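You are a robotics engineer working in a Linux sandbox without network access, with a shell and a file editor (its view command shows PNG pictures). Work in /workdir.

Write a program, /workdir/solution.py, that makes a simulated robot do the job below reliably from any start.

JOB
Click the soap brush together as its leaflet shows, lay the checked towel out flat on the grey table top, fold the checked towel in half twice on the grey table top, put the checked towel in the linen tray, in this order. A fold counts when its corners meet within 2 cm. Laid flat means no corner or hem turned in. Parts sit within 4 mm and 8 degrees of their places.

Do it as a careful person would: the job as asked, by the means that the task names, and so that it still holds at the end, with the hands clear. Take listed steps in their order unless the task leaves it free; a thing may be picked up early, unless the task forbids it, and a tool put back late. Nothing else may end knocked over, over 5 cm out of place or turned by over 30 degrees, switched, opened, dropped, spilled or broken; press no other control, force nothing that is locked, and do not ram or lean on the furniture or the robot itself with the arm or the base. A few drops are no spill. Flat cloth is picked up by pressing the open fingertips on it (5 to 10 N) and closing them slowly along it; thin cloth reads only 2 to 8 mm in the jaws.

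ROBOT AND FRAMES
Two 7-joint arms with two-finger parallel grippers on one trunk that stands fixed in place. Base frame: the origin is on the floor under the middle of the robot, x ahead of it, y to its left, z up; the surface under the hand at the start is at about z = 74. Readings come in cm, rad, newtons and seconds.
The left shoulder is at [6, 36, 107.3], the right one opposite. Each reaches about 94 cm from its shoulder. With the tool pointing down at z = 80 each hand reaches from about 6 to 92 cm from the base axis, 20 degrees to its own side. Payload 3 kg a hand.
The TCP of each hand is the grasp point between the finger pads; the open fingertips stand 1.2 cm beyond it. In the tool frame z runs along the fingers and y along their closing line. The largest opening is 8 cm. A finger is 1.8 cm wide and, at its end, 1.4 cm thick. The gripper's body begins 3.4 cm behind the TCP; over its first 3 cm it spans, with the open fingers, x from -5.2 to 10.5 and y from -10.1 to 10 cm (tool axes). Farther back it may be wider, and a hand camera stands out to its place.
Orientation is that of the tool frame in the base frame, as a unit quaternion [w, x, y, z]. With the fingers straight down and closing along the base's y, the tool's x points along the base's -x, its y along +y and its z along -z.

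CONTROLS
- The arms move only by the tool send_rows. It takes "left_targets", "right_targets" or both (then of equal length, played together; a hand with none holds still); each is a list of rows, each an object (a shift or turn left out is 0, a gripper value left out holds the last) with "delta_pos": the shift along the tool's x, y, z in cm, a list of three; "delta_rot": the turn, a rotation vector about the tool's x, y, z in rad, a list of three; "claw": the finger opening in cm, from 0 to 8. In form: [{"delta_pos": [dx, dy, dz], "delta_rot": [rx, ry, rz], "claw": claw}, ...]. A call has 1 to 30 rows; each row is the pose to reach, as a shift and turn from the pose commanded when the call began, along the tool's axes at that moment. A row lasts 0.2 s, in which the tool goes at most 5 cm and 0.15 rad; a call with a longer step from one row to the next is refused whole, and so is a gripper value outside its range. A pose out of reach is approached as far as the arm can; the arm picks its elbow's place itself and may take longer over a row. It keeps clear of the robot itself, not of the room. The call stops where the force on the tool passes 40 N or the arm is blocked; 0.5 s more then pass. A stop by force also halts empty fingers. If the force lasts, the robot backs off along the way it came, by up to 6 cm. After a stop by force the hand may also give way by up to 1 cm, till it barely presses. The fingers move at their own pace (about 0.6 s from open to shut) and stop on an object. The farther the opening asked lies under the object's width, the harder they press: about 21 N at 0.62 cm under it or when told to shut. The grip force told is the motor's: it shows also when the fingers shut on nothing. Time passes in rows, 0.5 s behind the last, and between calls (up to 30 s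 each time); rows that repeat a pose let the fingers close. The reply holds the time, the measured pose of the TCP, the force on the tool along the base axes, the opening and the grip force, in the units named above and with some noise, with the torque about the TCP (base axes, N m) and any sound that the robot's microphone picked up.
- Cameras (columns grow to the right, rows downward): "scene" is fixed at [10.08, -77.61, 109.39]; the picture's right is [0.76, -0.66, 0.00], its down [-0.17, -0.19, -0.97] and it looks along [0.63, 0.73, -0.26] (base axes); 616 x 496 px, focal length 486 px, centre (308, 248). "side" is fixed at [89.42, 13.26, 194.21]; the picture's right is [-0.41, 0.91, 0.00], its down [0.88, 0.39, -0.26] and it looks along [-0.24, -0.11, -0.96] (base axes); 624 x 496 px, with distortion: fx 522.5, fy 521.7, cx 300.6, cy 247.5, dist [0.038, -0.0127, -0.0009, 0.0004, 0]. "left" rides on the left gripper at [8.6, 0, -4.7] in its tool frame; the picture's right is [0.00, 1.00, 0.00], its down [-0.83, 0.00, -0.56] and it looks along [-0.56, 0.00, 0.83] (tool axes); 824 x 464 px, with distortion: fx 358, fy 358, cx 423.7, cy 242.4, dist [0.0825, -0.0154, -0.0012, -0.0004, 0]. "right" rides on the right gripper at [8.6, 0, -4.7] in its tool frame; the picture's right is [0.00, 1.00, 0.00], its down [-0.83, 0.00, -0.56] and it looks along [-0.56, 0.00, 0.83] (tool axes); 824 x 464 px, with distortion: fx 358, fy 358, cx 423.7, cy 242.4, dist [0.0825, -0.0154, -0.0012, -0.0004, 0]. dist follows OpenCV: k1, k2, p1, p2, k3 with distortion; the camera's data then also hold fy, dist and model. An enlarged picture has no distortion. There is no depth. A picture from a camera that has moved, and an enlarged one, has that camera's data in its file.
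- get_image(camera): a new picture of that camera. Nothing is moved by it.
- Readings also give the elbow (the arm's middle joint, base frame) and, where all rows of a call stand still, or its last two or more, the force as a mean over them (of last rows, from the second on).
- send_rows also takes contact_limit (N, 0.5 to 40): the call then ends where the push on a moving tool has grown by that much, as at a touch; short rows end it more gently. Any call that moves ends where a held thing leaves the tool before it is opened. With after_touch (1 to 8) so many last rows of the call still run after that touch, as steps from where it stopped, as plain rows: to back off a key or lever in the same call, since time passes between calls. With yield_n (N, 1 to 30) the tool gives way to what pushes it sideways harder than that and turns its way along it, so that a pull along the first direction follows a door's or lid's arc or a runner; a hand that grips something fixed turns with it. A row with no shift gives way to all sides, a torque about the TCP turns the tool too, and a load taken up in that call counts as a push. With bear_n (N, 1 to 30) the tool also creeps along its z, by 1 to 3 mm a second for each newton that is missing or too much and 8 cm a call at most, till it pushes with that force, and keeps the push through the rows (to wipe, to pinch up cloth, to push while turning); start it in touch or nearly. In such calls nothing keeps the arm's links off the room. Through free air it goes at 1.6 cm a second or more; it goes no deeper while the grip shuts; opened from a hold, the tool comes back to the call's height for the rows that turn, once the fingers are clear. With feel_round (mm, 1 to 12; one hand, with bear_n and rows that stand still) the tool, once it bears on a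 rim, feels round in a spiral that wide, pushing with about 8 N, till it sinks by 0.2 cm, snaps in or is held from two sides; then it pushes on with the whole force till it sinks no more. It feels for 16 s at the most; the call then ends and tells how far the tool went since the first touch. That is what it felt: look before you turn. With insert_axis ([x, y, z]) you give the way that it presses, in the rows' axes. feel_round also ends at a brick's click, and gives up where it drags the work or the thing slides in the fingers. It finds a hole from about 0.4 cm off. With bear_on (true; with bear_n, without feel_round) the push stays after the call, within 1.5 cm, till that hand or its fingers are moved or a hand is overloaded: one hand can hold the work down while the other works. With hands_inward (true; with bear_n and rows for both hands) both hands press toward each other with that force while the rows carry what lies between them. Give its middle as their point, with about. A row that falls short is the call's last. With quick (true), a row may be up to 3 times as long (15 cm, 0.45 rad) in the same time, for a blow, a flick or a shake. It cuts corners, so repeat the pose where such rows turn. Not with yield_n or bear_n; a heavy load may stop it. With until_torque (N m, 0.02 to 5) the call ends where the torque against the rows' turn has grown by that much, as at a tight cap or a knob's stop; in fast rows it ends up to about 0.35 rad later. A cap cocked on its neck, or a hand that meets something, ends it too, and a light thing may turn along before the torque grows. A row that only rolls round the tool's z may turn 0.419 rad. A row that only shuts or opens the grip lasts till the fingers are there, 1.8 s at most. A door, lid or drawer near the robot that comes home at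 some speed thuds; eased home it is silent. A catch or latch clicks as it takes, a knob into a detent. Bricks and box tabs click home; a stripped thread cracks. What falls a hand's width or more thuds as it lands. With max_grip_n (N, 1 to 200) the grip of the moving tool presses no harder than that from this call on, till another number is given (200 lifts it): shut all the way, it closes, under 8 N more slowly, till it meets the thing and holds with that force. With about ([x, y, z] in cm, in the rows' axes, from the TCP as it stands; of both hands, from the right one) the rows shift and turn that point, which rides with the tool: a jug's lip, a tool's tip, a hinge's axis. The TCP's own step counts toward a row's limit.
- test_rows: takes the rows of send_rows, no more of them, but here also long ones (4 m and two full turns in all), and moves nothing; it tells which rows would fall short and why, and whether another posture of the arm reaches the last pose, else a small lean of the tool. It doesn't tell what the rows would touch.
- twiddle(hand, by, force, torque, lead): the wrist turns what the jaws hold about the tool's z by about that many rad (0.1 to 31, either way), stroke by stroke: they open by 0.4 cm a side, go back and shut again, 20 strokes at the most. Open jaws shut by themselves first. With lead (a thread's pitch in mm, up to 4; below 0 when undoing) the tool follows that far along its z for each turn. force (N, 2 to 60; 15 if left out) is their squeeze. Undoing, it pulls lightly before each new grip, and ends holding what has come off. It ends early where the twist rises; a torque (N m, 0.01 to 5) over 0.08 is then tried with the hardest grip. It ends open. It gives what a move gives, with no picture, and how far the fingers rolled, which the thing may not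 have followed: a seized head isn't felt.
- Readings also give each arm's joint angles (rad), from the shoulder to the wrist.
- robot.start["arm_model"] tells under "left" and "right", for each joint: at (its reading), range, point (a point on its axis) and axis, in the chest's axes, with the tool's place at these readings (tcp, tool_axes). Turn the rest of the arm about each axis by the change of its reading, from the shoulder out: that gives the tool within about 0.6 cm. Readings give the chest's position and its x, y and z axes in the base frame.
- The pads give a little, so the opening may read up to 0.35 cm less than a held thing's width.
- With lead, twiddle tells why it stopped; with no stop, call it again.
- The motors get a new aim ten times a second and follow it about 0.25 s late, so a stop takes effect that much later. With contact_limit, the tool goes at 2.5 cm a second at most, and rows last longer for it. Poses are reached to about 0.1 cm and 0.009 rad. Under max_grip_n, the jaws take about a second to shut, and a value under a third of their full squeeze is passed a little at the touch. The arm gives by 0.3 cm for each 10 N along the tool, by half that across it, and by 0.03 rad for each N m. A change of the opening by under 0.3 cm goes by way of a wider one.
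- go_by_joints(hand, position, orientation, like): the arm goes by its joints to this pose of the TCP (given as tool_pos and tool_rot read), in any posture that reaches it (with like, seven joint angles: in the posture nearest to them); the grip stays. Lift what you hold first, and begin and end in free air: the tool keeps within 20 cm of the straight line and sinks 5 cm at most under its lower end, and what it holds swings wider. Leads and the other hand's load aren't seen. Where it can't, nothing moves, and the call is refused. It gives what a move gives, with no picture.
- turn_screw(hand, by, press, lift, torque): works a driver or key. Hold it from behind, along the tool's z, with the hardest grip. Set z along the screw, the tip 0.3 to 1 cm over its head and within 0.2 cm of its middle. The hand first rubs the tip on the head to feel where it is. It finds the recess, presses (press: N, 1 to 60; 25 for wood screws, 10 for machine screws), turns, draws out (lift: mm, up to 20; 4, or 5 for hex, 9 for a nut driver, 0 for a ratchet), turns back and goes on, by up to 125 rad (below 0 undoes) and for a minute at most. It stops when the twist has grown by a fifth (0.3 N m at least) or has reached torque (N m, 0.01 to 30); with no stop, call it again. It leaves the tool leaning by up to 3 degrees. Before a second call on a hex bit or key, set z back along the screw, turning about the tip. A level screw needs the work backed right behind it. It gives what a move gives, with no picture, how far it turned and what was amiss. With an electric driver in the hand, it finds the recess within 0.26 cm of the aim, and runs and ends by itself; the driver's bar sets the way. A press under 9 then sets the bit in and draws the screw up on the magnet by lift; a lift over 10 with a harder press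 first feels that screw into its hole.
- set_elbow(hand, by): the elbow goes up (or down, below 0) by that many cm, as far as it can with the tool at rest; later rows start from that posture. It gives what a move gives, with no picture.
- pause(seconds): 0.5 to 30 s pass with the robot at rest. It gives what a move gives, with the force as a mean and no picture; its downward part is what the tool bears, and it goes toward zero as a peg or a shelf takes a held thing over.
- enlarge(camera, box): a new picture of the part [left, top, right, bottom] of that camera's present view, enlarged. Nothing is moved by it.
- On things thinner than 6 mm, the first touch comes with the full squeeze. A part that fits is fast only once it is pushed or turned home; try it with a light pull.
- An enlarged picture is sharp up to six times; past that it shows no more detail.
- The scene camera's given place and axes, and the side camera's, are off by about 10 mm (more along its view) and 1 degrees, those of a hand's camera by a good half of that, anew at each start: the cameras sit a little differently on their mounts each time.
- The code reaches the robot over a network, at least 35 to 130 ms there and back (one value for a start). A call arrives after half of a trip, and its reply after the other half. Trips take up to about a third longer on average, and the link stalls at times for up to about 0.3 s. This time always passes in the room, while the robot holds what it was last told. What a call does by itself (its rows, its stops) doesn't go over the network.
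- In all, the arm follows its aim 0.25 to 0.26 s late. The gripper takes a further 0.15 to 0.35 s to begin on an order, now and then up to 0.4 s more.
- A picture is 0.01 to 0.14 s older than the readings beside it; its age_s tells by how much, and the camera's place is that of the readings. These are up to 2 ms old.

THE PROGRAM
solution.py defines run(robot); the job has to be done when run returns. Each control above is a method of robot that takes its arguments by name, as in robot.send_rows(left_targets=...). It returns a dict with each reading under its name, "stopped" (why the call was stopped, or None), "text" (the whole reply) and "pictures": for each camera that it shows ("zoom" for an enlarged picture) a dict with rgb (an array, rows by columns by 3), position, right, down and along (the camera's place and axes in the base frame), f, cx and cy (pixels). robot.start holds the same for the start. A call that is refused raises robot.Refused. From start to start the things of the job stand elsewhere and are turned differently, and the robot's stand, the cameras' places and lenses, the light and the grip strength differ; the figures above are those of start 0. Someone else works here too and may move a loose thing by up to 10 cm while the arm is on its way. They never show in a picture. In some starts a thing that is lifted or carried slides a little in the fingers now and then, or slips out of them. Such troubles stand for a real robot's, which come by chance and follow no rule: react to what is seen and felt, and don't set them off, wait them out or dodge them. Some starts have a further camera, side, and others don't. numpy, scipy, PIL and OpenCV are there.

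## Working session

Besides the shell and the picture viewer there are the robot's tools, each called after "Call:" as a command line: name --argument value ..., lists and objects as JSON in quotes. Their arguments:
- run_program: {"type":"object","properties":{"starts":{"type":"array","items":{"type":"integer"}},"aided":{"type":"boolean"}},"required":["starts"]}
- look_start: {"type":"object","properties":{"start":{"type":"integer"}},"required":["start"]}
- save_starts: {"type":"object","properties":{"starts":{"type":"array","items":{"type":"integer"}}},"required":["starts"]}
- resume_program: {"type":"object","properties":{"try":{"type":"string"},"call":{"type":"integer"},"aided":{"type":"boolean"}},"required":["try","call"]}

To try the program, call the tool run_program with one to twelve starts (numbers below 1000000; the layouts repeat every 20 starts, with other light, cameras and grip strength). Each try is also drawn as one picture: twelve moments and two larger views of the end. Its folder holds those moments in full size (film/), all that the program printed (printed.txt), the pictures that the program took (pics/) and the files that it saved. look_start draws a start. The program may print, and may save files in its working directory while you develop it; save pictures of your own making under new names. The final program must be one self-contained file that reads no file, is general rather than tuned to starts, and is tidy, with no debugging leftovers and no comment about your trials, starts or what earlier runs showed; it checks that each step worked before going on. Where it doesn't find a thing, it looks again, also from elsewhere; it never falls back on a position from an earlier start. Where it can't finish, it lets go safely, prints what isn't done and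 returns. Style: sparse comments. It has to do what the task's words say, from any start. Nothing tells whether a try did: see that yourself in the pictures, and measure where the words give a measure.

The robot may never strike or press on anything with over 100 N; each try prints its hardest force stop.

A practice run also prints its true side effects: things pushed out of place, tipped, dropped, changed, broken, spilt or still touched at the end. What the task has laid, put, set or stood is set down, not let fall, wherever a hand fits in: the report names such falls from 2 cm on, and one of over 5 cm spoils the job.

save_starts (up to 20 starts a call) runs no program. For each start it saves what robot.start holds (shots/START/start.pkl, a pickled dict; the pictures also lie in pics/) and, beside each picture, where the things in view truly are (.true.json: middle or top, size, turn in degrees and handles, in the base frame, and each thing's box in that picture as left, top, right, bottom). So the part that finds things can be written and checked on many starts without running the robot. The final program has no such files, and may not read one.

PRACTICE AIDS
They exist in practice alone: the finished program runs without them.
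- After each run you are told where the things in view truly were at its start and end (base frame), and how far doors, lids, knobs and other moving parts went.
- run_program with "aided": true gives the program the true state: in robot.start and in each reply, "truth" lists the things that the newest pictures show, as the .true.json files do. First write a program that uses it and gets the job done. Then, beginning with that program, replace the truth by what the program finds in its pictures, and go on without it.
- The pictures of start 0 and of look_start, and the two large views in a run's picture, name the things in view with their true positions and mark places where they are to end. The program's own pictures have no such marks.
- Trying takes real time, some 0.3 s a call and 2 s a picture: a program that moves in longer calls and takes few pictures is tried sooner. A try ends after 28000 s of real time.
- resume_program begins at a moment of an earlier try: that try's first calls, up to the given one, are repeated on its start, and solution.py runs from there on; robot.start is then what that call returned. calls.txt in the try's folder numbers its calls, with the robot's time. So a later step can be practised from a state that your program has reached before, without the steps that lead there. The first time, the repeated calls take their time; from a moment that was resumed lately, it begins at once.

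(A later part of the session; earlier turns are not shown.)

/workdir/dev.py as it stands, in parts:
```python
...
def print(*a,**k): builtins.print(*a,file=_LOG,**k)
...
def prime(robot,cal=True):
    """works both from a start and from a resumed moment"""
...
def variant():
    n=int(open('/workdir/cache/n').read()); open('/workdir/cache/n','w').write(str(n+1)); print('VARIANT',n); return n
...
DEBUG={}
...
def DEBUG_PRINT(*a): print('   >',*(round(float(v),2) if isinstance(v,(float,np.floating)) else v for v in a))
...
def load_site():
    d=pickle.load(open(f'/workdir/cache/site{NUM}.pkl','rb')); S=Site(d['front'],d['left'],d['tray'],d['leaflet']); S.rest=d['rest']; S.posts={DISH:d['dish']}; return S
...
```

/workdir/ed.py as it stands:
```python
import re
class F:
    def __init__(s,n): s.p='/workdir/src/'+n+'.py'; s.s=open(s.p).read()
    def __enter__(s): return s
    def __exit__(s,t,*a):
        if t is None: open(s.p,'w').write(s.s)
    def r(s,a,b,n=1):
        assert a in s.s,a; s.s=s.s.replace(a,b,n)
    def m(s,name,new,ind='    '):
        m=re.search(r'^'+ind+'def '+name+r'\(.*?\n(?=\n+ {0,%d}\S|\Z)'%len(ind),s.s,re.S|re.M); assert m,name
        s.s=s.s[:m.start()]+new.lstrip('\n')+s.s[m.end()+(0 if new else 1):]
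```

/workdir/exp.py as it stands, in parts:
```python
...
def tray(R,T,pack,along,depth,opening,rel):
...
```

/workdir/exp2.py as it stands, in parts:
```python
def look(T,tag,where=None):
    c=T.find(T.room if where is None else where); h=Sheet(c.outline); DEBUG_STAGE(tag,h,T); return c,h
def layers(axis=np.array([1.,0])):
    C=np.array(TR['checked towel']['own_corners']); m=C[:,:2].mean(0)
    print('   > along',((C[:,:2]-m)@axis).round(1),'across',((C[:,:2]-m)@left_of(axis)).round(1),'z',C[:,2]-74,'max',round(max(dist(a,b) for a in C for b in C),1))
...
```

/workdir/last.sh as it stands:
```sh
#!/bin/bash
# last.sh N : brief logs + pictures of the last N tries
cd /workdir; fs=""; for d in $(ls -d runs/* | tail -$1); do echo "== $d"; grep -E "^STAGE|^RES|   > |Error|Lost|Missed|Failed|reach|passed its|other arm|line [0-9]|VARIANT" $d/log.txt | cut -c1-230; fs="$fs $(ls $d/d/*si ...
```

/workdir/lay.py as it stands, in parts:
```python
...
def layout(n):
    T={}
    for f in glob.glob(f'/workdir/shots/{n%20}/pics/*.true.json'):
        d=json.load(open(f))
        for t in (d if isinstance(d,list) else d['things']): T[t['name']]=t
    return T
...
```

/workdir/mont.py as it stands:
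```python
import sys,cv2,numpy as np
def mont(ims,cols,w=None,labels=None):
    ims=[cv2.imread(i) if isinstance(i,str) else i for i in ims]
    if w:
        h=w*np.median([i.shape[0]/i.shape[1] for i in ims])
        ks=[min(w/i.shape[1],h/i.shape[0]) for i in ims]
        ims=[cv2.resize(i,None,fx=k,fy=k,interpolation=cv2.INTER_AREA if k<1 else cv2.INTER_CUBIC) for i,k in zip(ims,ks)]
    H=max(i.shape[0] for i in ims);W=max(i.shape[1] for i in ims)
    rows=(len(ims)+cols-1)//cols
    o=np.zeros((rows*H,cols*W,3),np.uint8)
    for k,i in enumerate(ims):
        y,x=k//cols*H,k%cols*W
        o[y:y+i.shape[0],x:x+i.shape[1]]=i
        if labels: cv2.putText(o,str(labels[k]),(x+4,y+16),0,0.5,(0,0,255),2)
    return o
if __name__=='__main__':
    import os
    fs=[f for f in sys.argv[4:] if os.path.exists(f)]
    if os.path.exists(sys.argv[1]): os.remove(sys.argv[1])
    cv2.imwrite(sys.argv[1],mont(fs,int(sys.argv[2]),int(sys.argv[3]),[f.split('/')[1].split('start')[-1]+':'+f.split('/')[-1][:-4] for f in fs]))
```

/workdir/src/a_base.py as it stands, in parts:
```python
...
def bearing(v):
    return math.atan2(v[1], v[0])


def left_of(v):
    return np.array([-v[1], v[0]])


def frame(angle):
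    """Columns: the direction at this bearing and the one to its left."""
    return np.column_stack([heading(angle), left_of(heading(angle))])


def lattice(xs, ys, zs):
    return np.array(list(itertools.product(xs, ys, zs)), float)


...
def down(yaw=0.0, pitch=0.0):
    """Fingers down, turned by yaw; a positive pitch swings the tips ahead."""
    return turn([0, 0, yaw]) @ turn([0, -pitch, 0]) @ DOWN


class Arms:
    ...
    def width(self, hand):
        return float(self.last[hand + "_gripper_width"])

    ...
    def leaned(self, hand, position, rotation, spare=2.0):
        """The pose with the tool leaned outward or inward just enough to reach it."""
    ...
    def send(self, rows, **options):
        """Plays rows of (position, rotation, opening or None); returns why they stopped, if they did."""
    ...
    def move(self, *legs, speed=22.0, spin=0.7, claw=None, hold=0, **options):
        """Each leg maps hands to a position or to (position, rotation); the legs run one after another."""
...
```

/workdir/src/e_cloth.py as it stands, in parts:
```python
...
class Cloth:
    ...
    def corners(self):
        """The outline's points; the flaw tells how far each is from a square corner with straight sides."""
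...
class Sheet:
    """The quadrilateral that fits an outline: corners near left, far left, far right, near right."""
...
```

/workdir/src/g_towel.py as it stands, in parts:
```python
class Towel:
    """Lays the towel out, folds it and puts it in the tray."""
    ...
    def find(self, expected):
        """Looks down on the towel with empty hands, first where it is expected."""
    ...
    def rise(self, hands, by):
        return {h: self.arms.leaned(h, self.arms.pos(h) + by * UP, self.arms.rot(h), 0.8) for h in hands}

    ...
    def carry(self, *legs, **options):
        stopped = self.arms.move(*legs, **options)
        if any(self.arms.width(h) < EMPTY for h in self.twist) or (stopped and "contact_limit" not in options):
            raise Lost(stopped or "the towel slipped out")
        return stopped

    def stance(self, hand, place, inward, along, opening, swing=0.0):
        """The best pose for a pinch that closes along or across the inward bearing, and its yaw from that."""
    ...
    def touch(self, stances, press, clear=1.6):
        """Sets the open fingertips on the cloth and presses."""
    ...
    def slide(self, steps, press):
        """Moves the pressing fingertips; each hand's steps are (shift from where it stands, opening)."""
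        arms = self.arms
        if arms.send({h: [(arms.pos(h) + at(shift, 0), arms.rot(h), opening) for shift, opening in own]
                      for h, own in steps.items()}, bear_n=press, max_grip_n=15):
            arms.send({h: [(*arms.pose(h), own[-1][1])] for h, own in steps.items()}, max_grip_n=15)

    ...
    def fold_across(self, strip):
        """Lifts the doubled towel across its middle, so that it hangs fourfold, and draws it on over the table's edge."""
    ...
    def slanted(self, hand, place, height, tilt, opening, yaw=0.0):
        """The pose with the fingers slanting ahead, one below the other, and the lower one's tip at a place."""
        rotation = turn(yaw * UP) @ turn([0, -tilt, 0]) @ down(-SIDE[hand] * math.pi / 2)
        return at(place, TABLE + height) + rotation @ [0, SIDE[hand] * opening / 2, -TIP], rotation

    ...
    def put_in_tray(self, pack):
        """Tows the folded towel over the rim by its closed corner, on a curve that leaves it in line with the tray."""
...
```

View /workdir/runs/142_start79/film.png

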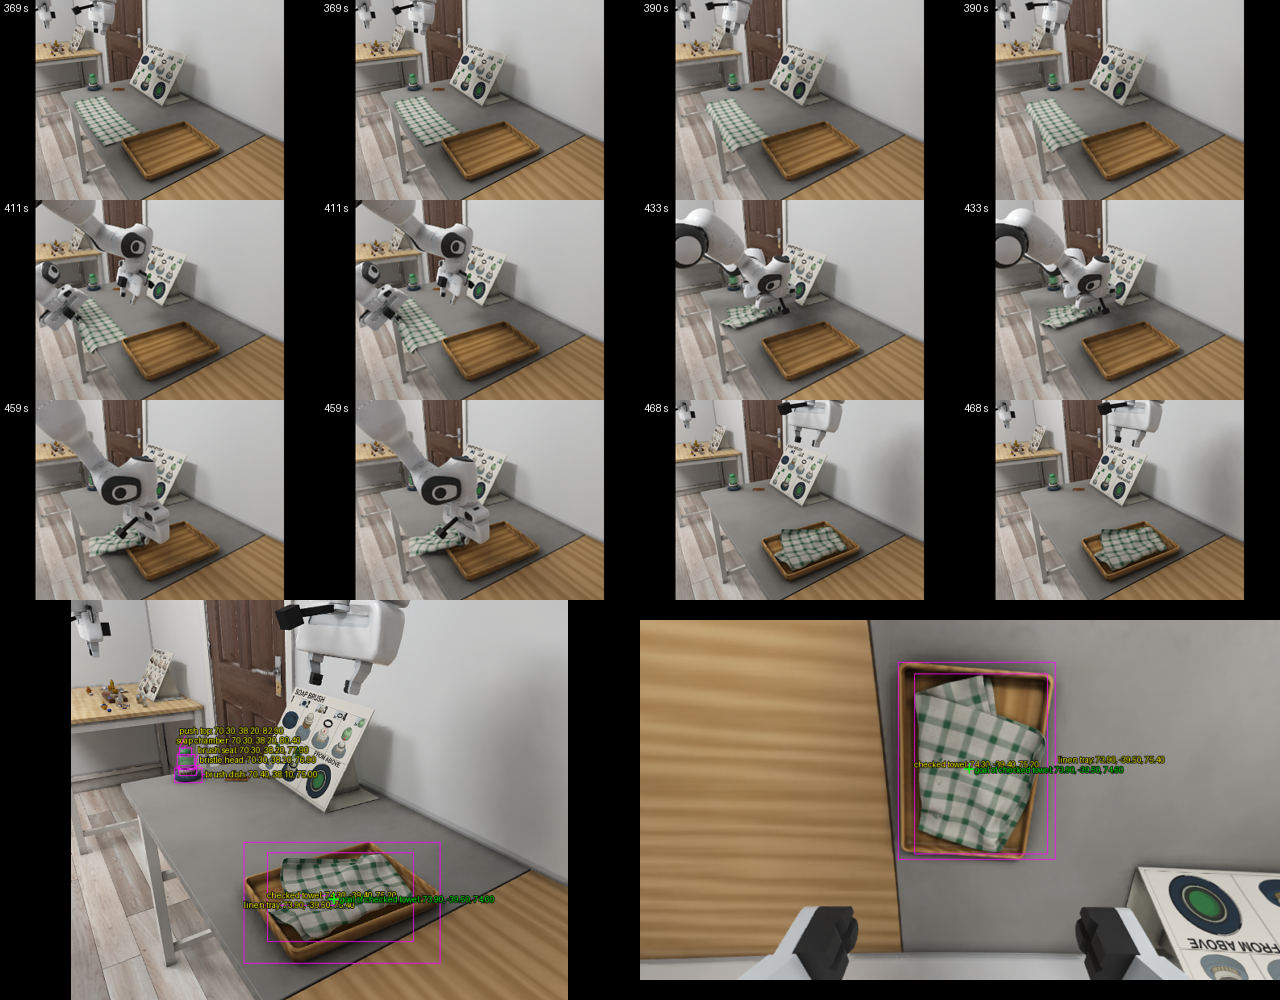

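```bash
cd /workdir && python3 - <<'E'
from ed import F
with F('e_cloth') as f:
    f.r("        box = cv2.boxPoints(","        self.outline = outline\n        box = cv2.boxPoints(")
    f.r('''    def fits(self''','''    def edge(self, way, left=0.0):
        """The point of the far (1) or near (-1) long side that lies so far to the left of the middle."""
        along, across = ((self.outline - self.middle) @ np.column_stack([self.left, self.ahead])).T
        ends = self.corners[[1, 2] if way > 0 else [0, 3]].mean(0) - self.middle
        reach = np.median(across[np.argsort(np.abs(along - left) + LONG * (way * across < 0))[:30]])
        return self.middle + (left + ends @ self.left) * self.left + reach * self.ahead

    def fits(self''')
with F('g_towel') as f:
    f.m('jut','''
    def jut(self, strip):
        """Presses both hands' fingertips on the crease and slides the doubled towel out over the table's edge."""
        hem, back = strip.edge(-1), frame(-bearing(strip.ahead))
        goal = np.array([self.site.front - MARGIN - DEBUG["jut"](), hem[1]])
        stances, shifts = {}, {}
        for hand in HANDS:
            left, right = (strip.edge(1, 13.5 * SIDE[hand] + finger) - 0.7 * strip.ahead for finger in (4.7, -4.7))
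            place = (left + right) / 2
            stances[hand] = self.stance(hand, place, bearing(left_of(right - left)), False, 8.0)
            shifts[hand] = goal + back @ (place - hem) - place
        self.touch(stances, 4, 2.5)
        self.slide({h: [(k * shifts[h], 8) for k in np.linspace(0.1, 1, 10)] for h in HANDS}, 4)
        return Sheet(self.find(goal + [12, 0]).outline)
''')
    f.r("strip.corners[1:3].mean(0), left_of","strip.edge(1), left_of")
E
cat >> dev.py <<'E'
def _jut():
    v=random.choice(DEBUG.get('juts',[2.7])); DEBUG_PRINT('JUT',v); return v
DEBUG['jut']=_jut
E
cat >> exp2.py <<'E'
def scoopwatch(R,T,strip):
    A=T.arms; strip=T.jut(strip); crease=strip.edge(1); brink=np.array([T.site.front-MARGIN,crease[1]]); hand='left'; print('   > on table',crease[0]-brink[0])
    A.go('right',A.leaned('right',np.array([brink[0]-9,brink[1]-21,79]),down(1.15,0.95)),claw=8)
    pic=lambda: T.eyes.look('right',at(brink,74)+lattice((-4,4),(-2,2),(-4,4)))
    for i,(a,z,t) in enumerate(SCOOP):
        T.carry({hand:T.slanted(hand,brink+[a,0],z,t,8)},claw={hand:8},speed=22 if i<3 else 6)
        if i in(3,4,5,6,8): pic()
    A.send({hand:[(*T.slanted(hand,brink+[a,0],z,t,w),w) for w in np.linspace(7.5,0,13)]},max_grip_n=16); A.move(T.rise([hand],2)); pic(); print('   > w',A.width(hand))
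E
cat > solution.py <<'E'
exec(open('/workdir/dev.py').read()); exec(open('/workdir/exp2.py').read())
@guarded
def run(robot):
    SHOW.clear(); R,A,E=prime(robot); T=Towel(A,E,load_site()); v=variant(); DEBUG['juts']=[(3.5,2.1)[v]]
    c,h=look(T,'a'); scoopwatch(R,T,h)
E
echo 0 > cache/n
```

```text
(no output)
```

Call:
resume_program --try "126_start79" --call 215 --aided true

```text
start 79: the program ran to its end; ended at 410 s after 34 calls; force stops 0; side effects: check towel is still touched; picture: runs/143_start79/film.png
truly, at the start (base frame, cm): brush dish middle [82.0, 11.7, 75.0], turned 114.0 degrees; bristle head middle [58.4, 31.6, 76.1], turned -90.0 degrees; brush seal middle [83.3, 28.8, 74.9], turned -125.0 degrees; soap chamber middle [70.7, 13.5, 76.2], turned 113.0 degrees; push top middle [62.0, 24.0, 74.9], turned 41.0 degrees; checked towel middle [72.6, -1.7, 75.9], its own corners [[69.1, 10.2, 74.1], [76.8, 2.4, 74.1], [79.7, -0.7, 74.1], [63.6, -15.9, 74.1]], 24% lying open; grey table top top [82.7, -4.8, 74.0], turned -90.0 degrees; linen tray top [73.9, -39.5, 74.6], turned -94.0 degrees; ring rest middle [83.3, 28.8, 74.3], turned -125.0 degrees; linen tray middle [73.9, -39.5, 75.4], turned -94.0 degrees
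truly, at the end (base frame, cm): brush dish middle [70.4, 38.1, 75.0], turned 109.0 degrees; bristle head middle [70.3, 38.2, 76.9], turned -91.0 degrees; brush seal middle [70.3, 38.2, 77.9], turned -124.0 degrees; soap chamber middle [70.3, 38.2, 80.4], turned 170.0 degrees; push top middle [70.3, 38.2, 82.9], turned 41.0 degrees; checked towel middle [55.7, -1.2, 74.1], its own corners [[49.5, 21.8, 71.4], [49.4, 20.9, 71.1], [47.8, -24.0, 72.2], [49.9, -23.5, 71.0]], 47% lying open; grey table top top [82.7, -4.8, 74.0], turned -90.0 degrees; linen tray top [73.9, -39.5, 74.6], turned -94.0 degrees; linen tray middle [73.9, -39.5, 75.4], turned -94.0 degrees; ring rest middle [83.3, 28.8, 74.3], turned -125.0 degrees
```

Call:
resume_program --try "126_start79" --call 215 --aided true

```text
start 79: the program ran to its end; ended at 412 s after 34 calls; force stops 0; side effects: check towel is still touched; picture: runs/144_start79/film.png
truly, at the start (base frame, cm): brush dish middle [82.0, 11.7, 75.0], turned 114.0 degrees; bristle head middle [58.4, 31.6, 76.1], turned -90.0 degrees; brush seal middle [83.3, 28.8, 74.9], turned -125.0 degrees; soap chamber middle [70.7, 13.5, 76.2], turned 113.0 degrees; push top middle [62.0, 24.0, 74.9], turned 41.0 degrees; checked towel middle [72.6, -1.7, 75.9], its own corners [[69.1, 10.2, 74.1], [76.8, 2.4, 74.1], [79.7, -0.7, 74.1], [63.6, -15.9, 74.1]], 24% lying open; grey table top top [82.7, -4.8, 74.0], turned -90.0 degrees; linen tray top [73.9, -39.5, 74.6], turned -94.0 degrees; ring rest middle [83.3, 28.8, 74.3], turned -125.0 degrees; linen tray middle [73.9, -39.5, 75.4], turned -94.0 degrees
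truly, at the end (base frame, cm): brush dish middle [70.4, 38.1, 75.0], turned 109.0 degrees; bristle head middle [70.3, 38.2, 76.9], turned -91.0 degrees; brush seal middle [70.3, 38.2, 77.9], turned -124.0 degrees; soap chamber middle [70.3, 38.2, 80.4], turned 170.0 degrees; push top middle [70.3, 38.2, 82.9], turned 41.0 degrees; checked towel middle [57.0, -0.9, 74.5], its own corners [[49.4, 21.9, 73.9], [49.2, 21.3, 73.7], [48.9, -23.7, 73.8], [49.9, -23.3, 72.8]], 47% lying open; grey table top top [82.7, -4.8, 74.0], turned -90.0 degrees; linen tray top [73.9, -39.5, 74.6], turned -94.0 degrees; linen tray middle [73.9, -39.5, 75.4], turned -94.0 degrees; ring rest middle [83.3, 28.8, 74.3], turned -125.0 degrees
```

```bash
cd /workdir && ./last.sh 2; python3 mont.py v/a.jpg 6 310 runs/14[34]_start79/d/*scoopwatch*.png
```

```text
== runs/143_start79
VARIANT 0
STAGE a @009 mid[-9.  0.] L[47.6 47.2] W[16.9 16.9] r0.9 b0.6 a0.512 open 0.51 PAIRS [-0.2 -0.3] [-0.3 -0.3]
   > JUT 3.5
   > on table 13.401240848100684
   > w 0.28
== runs/144_start79
VARIANT 1
STAGE a @009 mid[-9.  0.] L[47.6 47.2] W[16.9 17. ] r0.9 b0.6 a0.513 open 0.51 PAIRS [-0.2 -0.3] [-0.3 -0.3]
   > JUT 2.1
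   > on table 14.9274598168508
   > w 0.26
```

View /workdir/v/a.jpg

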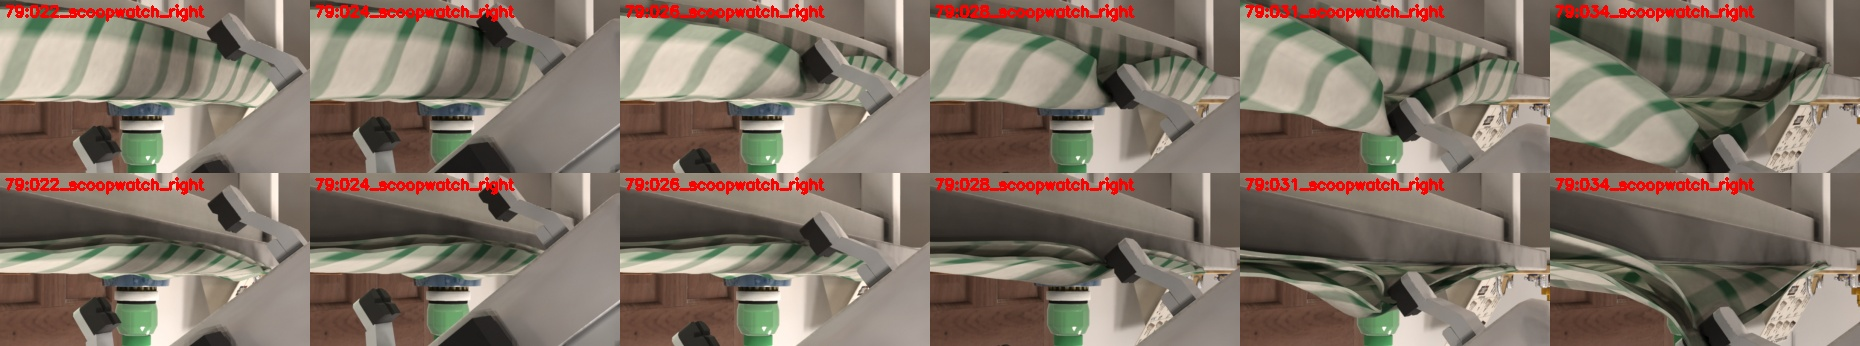

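```bash
cd /workdir && python3 - <<'E'
import cv2,glob,numpy as np
fs=sorted(glob.glob('runs/143_start79/d/*scoopwatch*.png'))[3:]+sorted(glob.glob('runs/144_start79/d/*scoopwatch*.png'))[3:]
I=[cv2.resize(cv2.imread(f)[::-1,::-1],(600,338)) for f in fs]
cv2.imwrite('v/a.jpg',np.vstack([np.hstack(I[:3]),np.hstack(I[3:])]))
E
```

```text
(no output)
```

View /workdir/v/a.jpg

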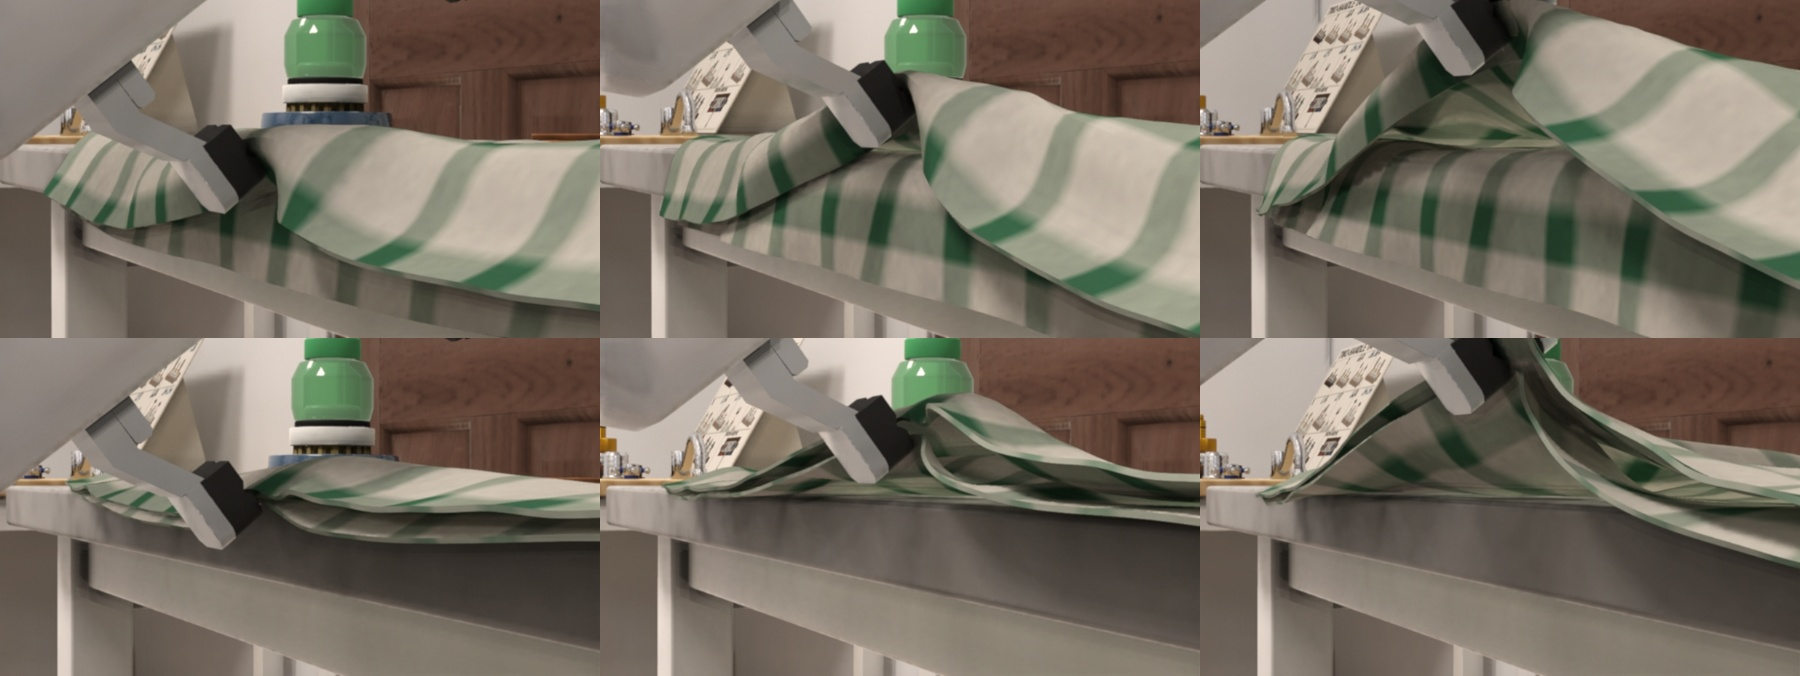

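```bash
cd /workdir && python3 - <<'E'
import pickle,glob,re,lay,numpy as np
o=[]
for f in glob.glob('cache/site*.pkl'):
    n=int(re.findall(r'\d+',f)[0]); d=pickle.load(open(f,'rb')); tb=lay.layout(n)['grey table top']['top']; o.append((n,round(d['front']-(tb[0]-30.75),2)))
print(sorted(o)); print(np.std([e for n,e in o]))
E
sed -n '/^def find_table/,/^def /p' src/d_find.py; sed -n '/^class Plan/,/^class /p' src/b_cam.py
```

```text
[(0, np.float64(0.05)), (1, np.float64(-0.1)), (2, np.float64(0.0)), (3, np.float64(0.05)), (4, np.float64(0.0)), (5, np.float64(0.05)), (6, np.float64(0.2)), (7, np.float64(0.1)), (8, np.float64(-0.2)), (10, np.float64(0.3)), (11, np.float64(-0.05)), (12, np.float64(0.25)), (13, np.float64(-0.2)), (14, np.float64(0.15)), (15, np.float64(-0.15)), (18, np.float64(0.25)), (19, np.float64(-0.1)), (20, np.float64(0.05)), (21, np.float64(-0.1)), (22, np.float64(-0.05)), (24, np.float64(-0.2)), (25, np.float64(0.3)), (26, np.float64(-0.05)), (27, np.float64(0.3)), (28, np.float64(0.0)), (30, np.float64(0.3)), (31, np.float64(0.35)), (41, np.float64(0.1)), (42, np.float64(0.15)), (44, np.float64(-0.15)), (46, np.float64(0.15)), (47, np.float64(0.1)), (48, np.float64(-0.2)), (50, np.float64(0.3)), (51, np.float64(-0.05)), (60, np.float64(0.25)), (61, np.float64(-0.1)), (62, np.float64(-0.05)), (63, np.float64(0.05)), (65, np.float64(0.1)), (66, np.float64(0.15)), (69, np.float64(0.0)), (70, np.float64(0.3)), (72, np.float64(0.25)), (73, np.float64(-0.05)), (74, np.float64(-0.05)), (79, np.float64(-0.1)), (80, np.float64(0.05)), (81, np.float64(-0.1)), (84, np.float64(-0.15)), (85, np.float64(0.1)), (87, np.float64(-0.1)), (88, np.float64(0.25)), (91, np.float64(0.15)), (93, np.float64(-0.05)), (95, np.float64(0.05)), (96, np.float64(0.15)), (97, np.float64(-0.15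)), (98, np.float64(0.05))]
0.1549990501402631
def find_table(views, tray):
    """The x of the table's front edge and the y of its left edge, each less a margin."""
    x, y = tray + [-16, 55]
    x -= find_edge(views, (x, y - 55), (x, y + 12), (-1, 0), 30) - 1.0
    y += find_edge(views, (x, y), (x + 35, y), (0, 1), 45) - 1.0
    return x, y


def survey(arms, eyes):
class Plan:
    """A picture redrawn on a level plane as seen from above, x upward and y to the left."""

    def __init__(self, view, middle, half, z, cell=0.1):
        self.view, self.z, self.cell = view, z, cell
        self.origin = np.asarray(middle, float)[:2] + half
        rows, cols = np.mgrid[:int(2 * half[0] / cell), :int(2 * half[1] / cell)]
        self.xy = np.stack([self.origin[0] - cell * rows, self.origin[1] - cell * cols], -1)
        uv = view.pixels(np.dstack([self.xy, np.full(rows.shape, z)])).astype(np.float32)
        self.rgb = cv2.remap(view.rgb, uv, None, cv2.INTER_LINEAR, borderMode=cv2.BORDER_REPLICATE)
        self.seen = cv2.remap(view.clear, uv, None, cv2.INTER_NEAREST) > 0

    def place(self, pixels):
        return self.origin - self.cell * np.asarray(pixels, float)[..., ::-1]

    def pixel(self, places):
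        return ((self.origin - np.asarray(places, float)[..., :2]) / self.cell)[..., ::-1]

    def sample(self, layer, places):
        p = self.pixel(places)
        return ndimage.map_coordinates(np.asarray(layer, np.float32), [p[..., 1], p[..., 0]], order=1)


def disc(radius):
    size = 2 * int(round(radius)) + 1
    return cv2.getStructuringElement(cv2.MORPH_ELLIPSE, (size, size))


def clearance(mask):
    """Each pixel's distance from the mask."""
    return cv2.distanceTransform((~mask).astype(np.uint8), cv2.DIST_L2, 5)


def closed(mask, radius):
    return clearance(clearance(mask) > radius) > radius


def opened(mask, radius):
    return cv2.morphologyEx(mask.astype(np.uint8), cv2.MORPH_OPEN, disc(radius)) > 0


def blobs(mask, least=1):
    """The connected pieces of a mask, largest first."""
    count, labels, stats, _ = cv2.connectedComponentsWithStats(mask.astype(np.uint8))
    order = sorted(range(1, count), key=lambda k: -stats[k, cv2.CC_STAT_AREA])
    return [labels == k for k in order[:25] if stats[k, cv2.CC_STAT_AREA] >= least]


def blur(layer, sigma):
    return cv2.GaussianBlur(np.asarray(layer, np.float32), (0, 0), sigma)


def tones(rgb, sigma=0.8):
    """Brightness, greenness and warmth on a log scale, on which shading changes only the first."""
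    r, g, b = np.moveaxis(np.log(blur(rgb, sigma) + 3), -1, 0)
    return (r + g + b) / 3, g - (r + b) / 2, r - b


def spread_over(layer, known, sigma):
    """A smooth continuation of a layer from where it is known."""
    small = [cv2.resize(np.float32(a), None, fx=0.125, fy=0.125, interpolation=cv2.INTER_AREA)
             for a in (layer * known, known)]
    level = float(np.median(layer[known])) if known.any() else float(np.median(layer))
    field = (blur(small[0], sigma / 8) + 1e-3 * level) / (blur(small[1], sigma / 8) + 1e-3)
    return cv2.resize(field, layer.shape[::-1])


class Eyes:
```

```bash
cd /workdir && python3 - <<'E'
from ed import F
with F('e_cloth') as f:
    f.r("JUT, TILT = 2.7, 0.66","JUT, TILT = 2.1, 0.66")
    f.r('''(-3, -2.8, 0.64), (-0.8, -3.5, TILT),
         (-1.5, -1.7, TILT), (-1.2, -0.4, TILT), (-0.6, 0.6, TILT), (0.3, 1.3, TILT))''','''(-3, -2.6, 0.64), (-0.6, -3.0, TILT),
         (-0.7, -0.4, TILT), (-0.2, 0.6, TILT), (0.5, 1.3, TILT))''')
with F('c_site') as f: f.r("MARGIN = 1.2","MARGIN = 1.3")
E
cat > solution.py <<'E'
exec(open('/workdir/dev.py').read()); exec(open('/workdir/exp2.py').read())
@guarded
def run(robot):
    SHOW.clear(); R,A,E=prime(robot); T=Towel(A,E,load_site()); v=variant(); DEBUG['juts']=[(2.1,1.5)[v]]
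    c,h=look(T,'a')
    T.fold_across(h); c,h=look(T,'b'); layers(); T.put_in_tray(h); look(T,'t',T.site.tray[0]); layers()
E
echo 0 > cache/n
```

```text
(no output)
```

Call:
resume_program --try "126_start79" --call 215 --aided true

```text
start 79: the program ran to its end; ended at 464 s after 46 calls; force stops 0; side effects: none; picture: runs/145_start79/film.png
truly, at the start (base frame, cm): brush dish middle [82.0, 11.7, 75.0], turned 114.0 degrees; bristle head middle [58.4, 31.6, 76.1], turned -90.0 degrees; brush seal middle [83.3, 28.8, 74.9], turned -125.0 degrees; soap chamber middle [70.7, 13.5, 76.2], turned 113.0 degrees; push top middle [62.0, 24.0, 74.9], turned 41.0 degrees; checked towel middle [72.6, -1.7, 75.9], its own corners [[69.1, 10.2, 74.1], [76.8, 2.4, 74.1], [79.7, -0.7, 74.1], [63.6, -15.9, 74.1]], 24% lying open; grey table top top [82.7, -4.8, 74.0], turned -90.0 degrees; linen tray top [73.9, -39.5, 74.6], turned -94.0 degrees; ring rest middle [83.3, 28.8, 74.3], turned -125.0 degrees; linen tray middle [73.9, -39.5, 75.4], turned -94.0 degrees
truly, at the end (base frame, cm): brush dish middle [70.4, 38.1, 75.0], turned 109.0 degrees; bristle head middle [70.3, 38.2, 76.9], turned -91.0 degrees; brush seal middle [70.3, 38.2, 77.9], turned -124.0 degrees; soap chamber middle [70.3, 38.2, 80.4], turned 170.0 degrees; push top middle [70.3, 38.2, 82.9], turned 41.0 degrees; checked towel middle [75.1, -39.0, 74.9], its own corners [[66.3, -28.6, 74.9], [66.1, -28.5, 74.7], [63.8, -30.6, 75.4], [63.9, -30.8, 74.7]], 27% lying open; grey table top top [82.7, -4.8, 74.0], turned -90.0 degrees; linen tray top [73.9, -39.5, 74.6], turned -94.0 degrees; linen tray middle [73.9, -39.5, 75.4], turned -94.0 degrees
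```

Call:
resume_program --try "126_start79" --call 215 --aided true

```text
start 79: the program ran to its end; ended at 467 s after 46 calls; force stops 0; side effects: none; picture: runs/146_start79/film.png
truly, at the start (base frame, cm): brush dish middle [82.0, 11.7, 75.0], turned 114.0 degrees; bristle head middle [58.4, 31.6, 76.1], turned -90.0 degrees; brush seal middle [83.3, 28.8, 74.9], turned -125.0 degrees; soap chamber middle [70.7, 13.5, 76.2], turned 113.0 degrees; push top middle [62.0, 24.0, 74.9], turned 41.0 degrees; checked towel middle [72.6, -1.7, 75.9], its own corners [[69.1, 10.2, 74.1], [76.8, 2.4, 74.1], [79.7, -0.7, 74.1], [63.6, -15.9, 74.1]], 24% lying open; grey table top top [82.7, -4.8, 74.0], turned -90.0 degrees; linen tray top [73.9, -39.5, 74.6], turned -94.0 degrees; ring rest middle [83.3, 28.8, 74.3], turned -125.0 degrees; linen tray middle [73.9, -39.5, 75.4], turned -94.0 degrees
truly, at the end (base frame, cm): brush dish middle [70.4, 38.1, 75.0], turned 109.0 degrees; bristle head middle [70.3, 38.2, 76.9], turned -91.0 degrees; brush seal middle [70.3, 38.2, 77.9], turned -124.0 degrees; soap chamber middle [70.3, 38.2, 80.4], turned 170.0 degrees; push top middle [70.3, 38.2, 82.9], turned 41.0 degrees; checked towel middle [75.2, -38.9, 75.0], its own corners [[66.0, -28.7, 74.9], [65.9, -28.6, 74.7], [65.3, -29.3, 75.7], [65.0, -29.7, 74.8]], 26% lying open; grey table top top [82.7, -4.8, 74.0], turned -90.0 degrees; linen tray top [73.9, -39.5, 74.6], turned -94.0 degrees; linen tray middle [73.9, -39.5, 75.4], turned -94.0 degrees
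```

```bash
cd /workdir && P=3 ./last.sh 2 3 520
```

```text
== runs/145_start79
VARIANT 0
STAGE a @009 mid[-9.  0.] L[47.7 47.2] W[16.9 16.9] r0.9 b0.6 a0.513 open 0.51 PAIRS [-0.2 -0.3] [-0.3 -0.3]
   > JUT 2.1
   > jut 14.82 -0.09 [47.4 47.3]
   > pinched l 0.29
   > pinched r 0.48
STAGE b @035 mid[-4.  1.] L[24.4 23.6] W[18.7 17.6] r1.2 b1.7 a0.277 open 0.27 SPREAD 3.0 [-1.1 -0.8  1.   0.9]
   > along [ 1.2  0.9 -1.  -1. ] across [ 1.   0.7 -0.6 -1. ] z [0.1 0.1 0.7 0.1] max 3.0
   > pinched r 0.51
STAGE t @046 mid[  4. -38.] L[24.1 24.3] W[18.2 17. ] r1.1 b1.5 a0.275 open 0.27 SPREAD 3.3 [-1.1 -0.9  1.1  1. ]
   > along [ 1.3  1.1 -1.2 -1.1] across [ 1.   1.1 -1.  -1.2] z [0.9 0.7 1.4 0.7] max 3.3
== runs/146_start79
VARIANT 1
STAGE a @009 mid[-9.  0.] L[47.6 47.2] W[16.9 16.9] r0.9 b0.6 a0.513 open 0.51 PAIRS [-0.2 -0.3] [-0.3 -0.3]
   > JUT 1.5
   > jut 15.46 -0.16 [47.4 47.3]
   > pinched l 0.27
   > pinched r 0.48
STAGE b @035 mid[-4.  1.] L[24.2 23.7] W[17.3 17.1] r0.9 b0.9 a0.265 open 0.26 SPREAD 1.3 [-0.2 -0.1 -0.1  0.4]
   > along [ 0.3  0.1  0.1 -0.5] across [ 0.4 -0.   0.2 -0.6] z [0.2 0.1 1.  0.3] max 1.3
   > pinched r 0.43
STAGE t @046 mid[  5. -38.] L[24.  24.1] W[17.2 16.7] r0.6 b0.8 a0.264 open 0.26 SPREAD 1.4 [-0.4 -0.3  0.2  0.4]
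   > along [ 0.5  0.4 -0.2 -0.5] across [ 0.4  0.5 -0.2 -0.6] z [0.9 0.7 1.7 0.8] max 1.4
```

View /workdir/v/a.jpg

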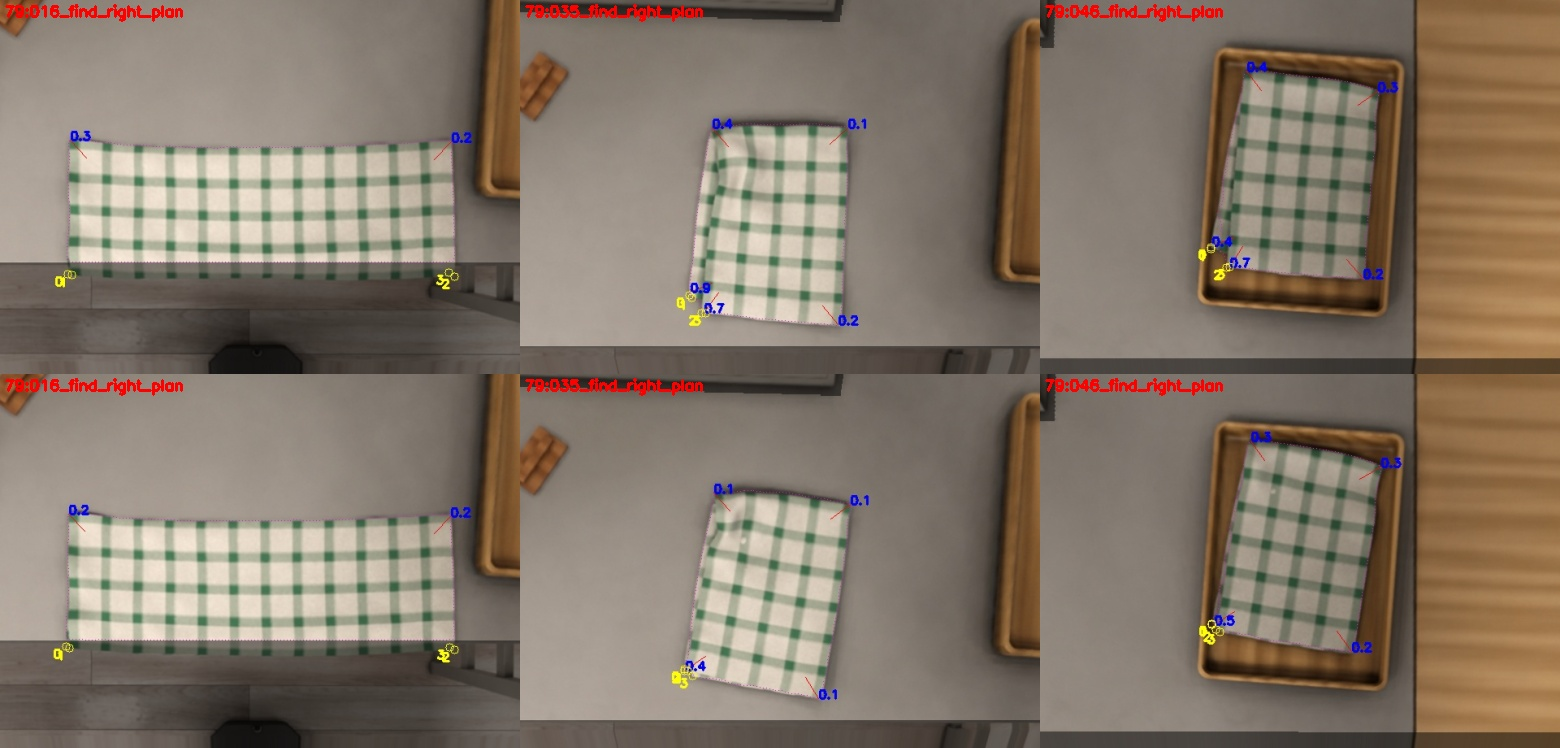

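```bash
cd /workdir && grep -l "shows nowhere" runs/*/log.txt; ls runs | awk -F_ '{print $1}' | uniq -c | awk '$1>3{printf "%s(%s) ",$2,$1}'; echo; cat cyc.sh; f=$(grep -l "shows nowhere" runs/*/log.txt | tail -1); grep -n "" $f | sed 's/ stops so far.*//' | tail -42 | head -26 | cut -c1-210
```

```text
runs/102_start81/log.txt
006(4) 007(6) 008(6) 020(8) 022(10) 023(10) 024(6) 028(10) 029(6) 031(10) 032(6) 043(8) 063(8) 084(12) 102(12) 
#!/bin/bash
cd /workdir; d=$(ls -d runs/$1_*); grep -E "^CYCLE|^STAGE|LOST|   > |rror|reach|passed its|force on the tool" $d/log.txt | sed -E 's/^([0-9]+) \[[^]]*\] ([a-z_<]*).*(out of reach|force on the tool).*/\1 \2 \3/; s/np.float64//g; s/pinched True/p/; s/^   > //; s/.left.: //; s/.right.: //; s/d02.*//' | tr -s ' ' | tr '\n' ';' | sed 's/CYCLE/\nC/g'; echo
869:     sheet mid [66.49 -3.02] L[15.02 14.47] W[13.81 14.04] rag 2.9 blunt [0.1 1.1 3.7 0.2] area 197
870:STAGE -1 @673 mid[2. 0.] L[15.  14.5] W[13.8 14. ] r2.9 b3.7 a0.125 open 0.12
871:674 [2968|1512.3] unravel<spread r:[58.0,-49.7,112.1] w7.96 g0 F[-1,0,0]
872:675 [2974|1517.8] touch<pinch l:[72.1,0.5,79.3] w5.99 g0 F[0,1,1]
873:676 [2996|1520.6] touch<pinch l:[71.9,0.4,75.6] w5.99 g0 F[0,1,1]
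874:677 [3003|1521.8] touch<pinch l:[71.9,0.3,75.4] w5.99 g0 F[0,0,6]
875:678 [3012|1525.3] slide<pinch l:[72.0,0.4,75.4] w0.28 g14 F[-1,1,7]
876:679 [3015|1526.5] take_hold<pinch l:[72.0,0.4,75.8] w0.28 g14 F[0,0,0]
877:   > pinched l 0.28
878:680 [3028|1530.7] trail<unravel l:[62.2,-18.0,132.9] w0.24 g16 F[0,0,-1] r:[57.0,-54.5,104.0] w7.96 g0 F[0,0,0]
879:     truth ([[61.5,-24.9,109.9],[60.8,-16.5,103.3],[56.7,-23.1,117.6],[56.4,-15.6,125.0]],0.11)
880:   > hang l 29.5
881:682 [3044|1536.2] trail<unravel l:[62.9,16.4,79.3] w0.23 g15 F[0,2,1]
882:683 [3046|1537.4] release<trail l:[62.9,16.4,79.3] w4.06 g0 F[0,0,0]
883:684 [3059|1541.0] trail<unravel l:[57.8,46.3,112.0] w4.06 g0 F[0,0,0]
884:685 [3064|1544.4] peek<take_corner r:[66.5,-13.5,107.3] w7.96 g0 F[0,-1,0]
885:     truth ([[65.4,57.7,0.1],[54.2,69.6,0.9],[60.9,37.5,2.0],[54.6,31.6,9.6]],0.3)
886:   > corner None None
887:   > LOST no corner could be taken
888:687 [3066|1546.3] release<let_go l:[57.9,46.3,112.0] w5.01 g0 F[0,0,2] r:[66.5,-13.4,107.2] w4.98 g0 F[0,0,1]
889:688 [3066|1547.8] stand_over<find l:[58.0,45.9,112.0] w5.01 g0 F[0,0,0] r:[62.6,-3.5,114.4] w4.98 g0 F[0,0,-1]
890:689 [3067|1549.0] stand_over<find r:[62.5,-3.5,114.4] w8.0 g0 F[-2,0,0]
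891:691 [3068|1550.2] stand_over<find l:[58.0,46.0,112.1] w5.01 g0 F[0,1,0] r:[62.4,-3.4,114.4] w8.0 g0 F[0,-1,0]
892:692 [3069|1551.0] stand_over<find r:[62.4,-3.5,114.3] w8.0 g0 F[0,0,0]
893:694 [3071|1553.8] stand_over<find l:[58.0,46.1,112.0] w5.01 g0 F[1,-1,-1] r:[69.2,-42.0,114.6] w8.0 g0 F[-1,1,1]
894:695 [3072|1554.5] stand_over<find r:[69.2,-42.1,114.5] w8.0 g0 F[0,0,0]
```

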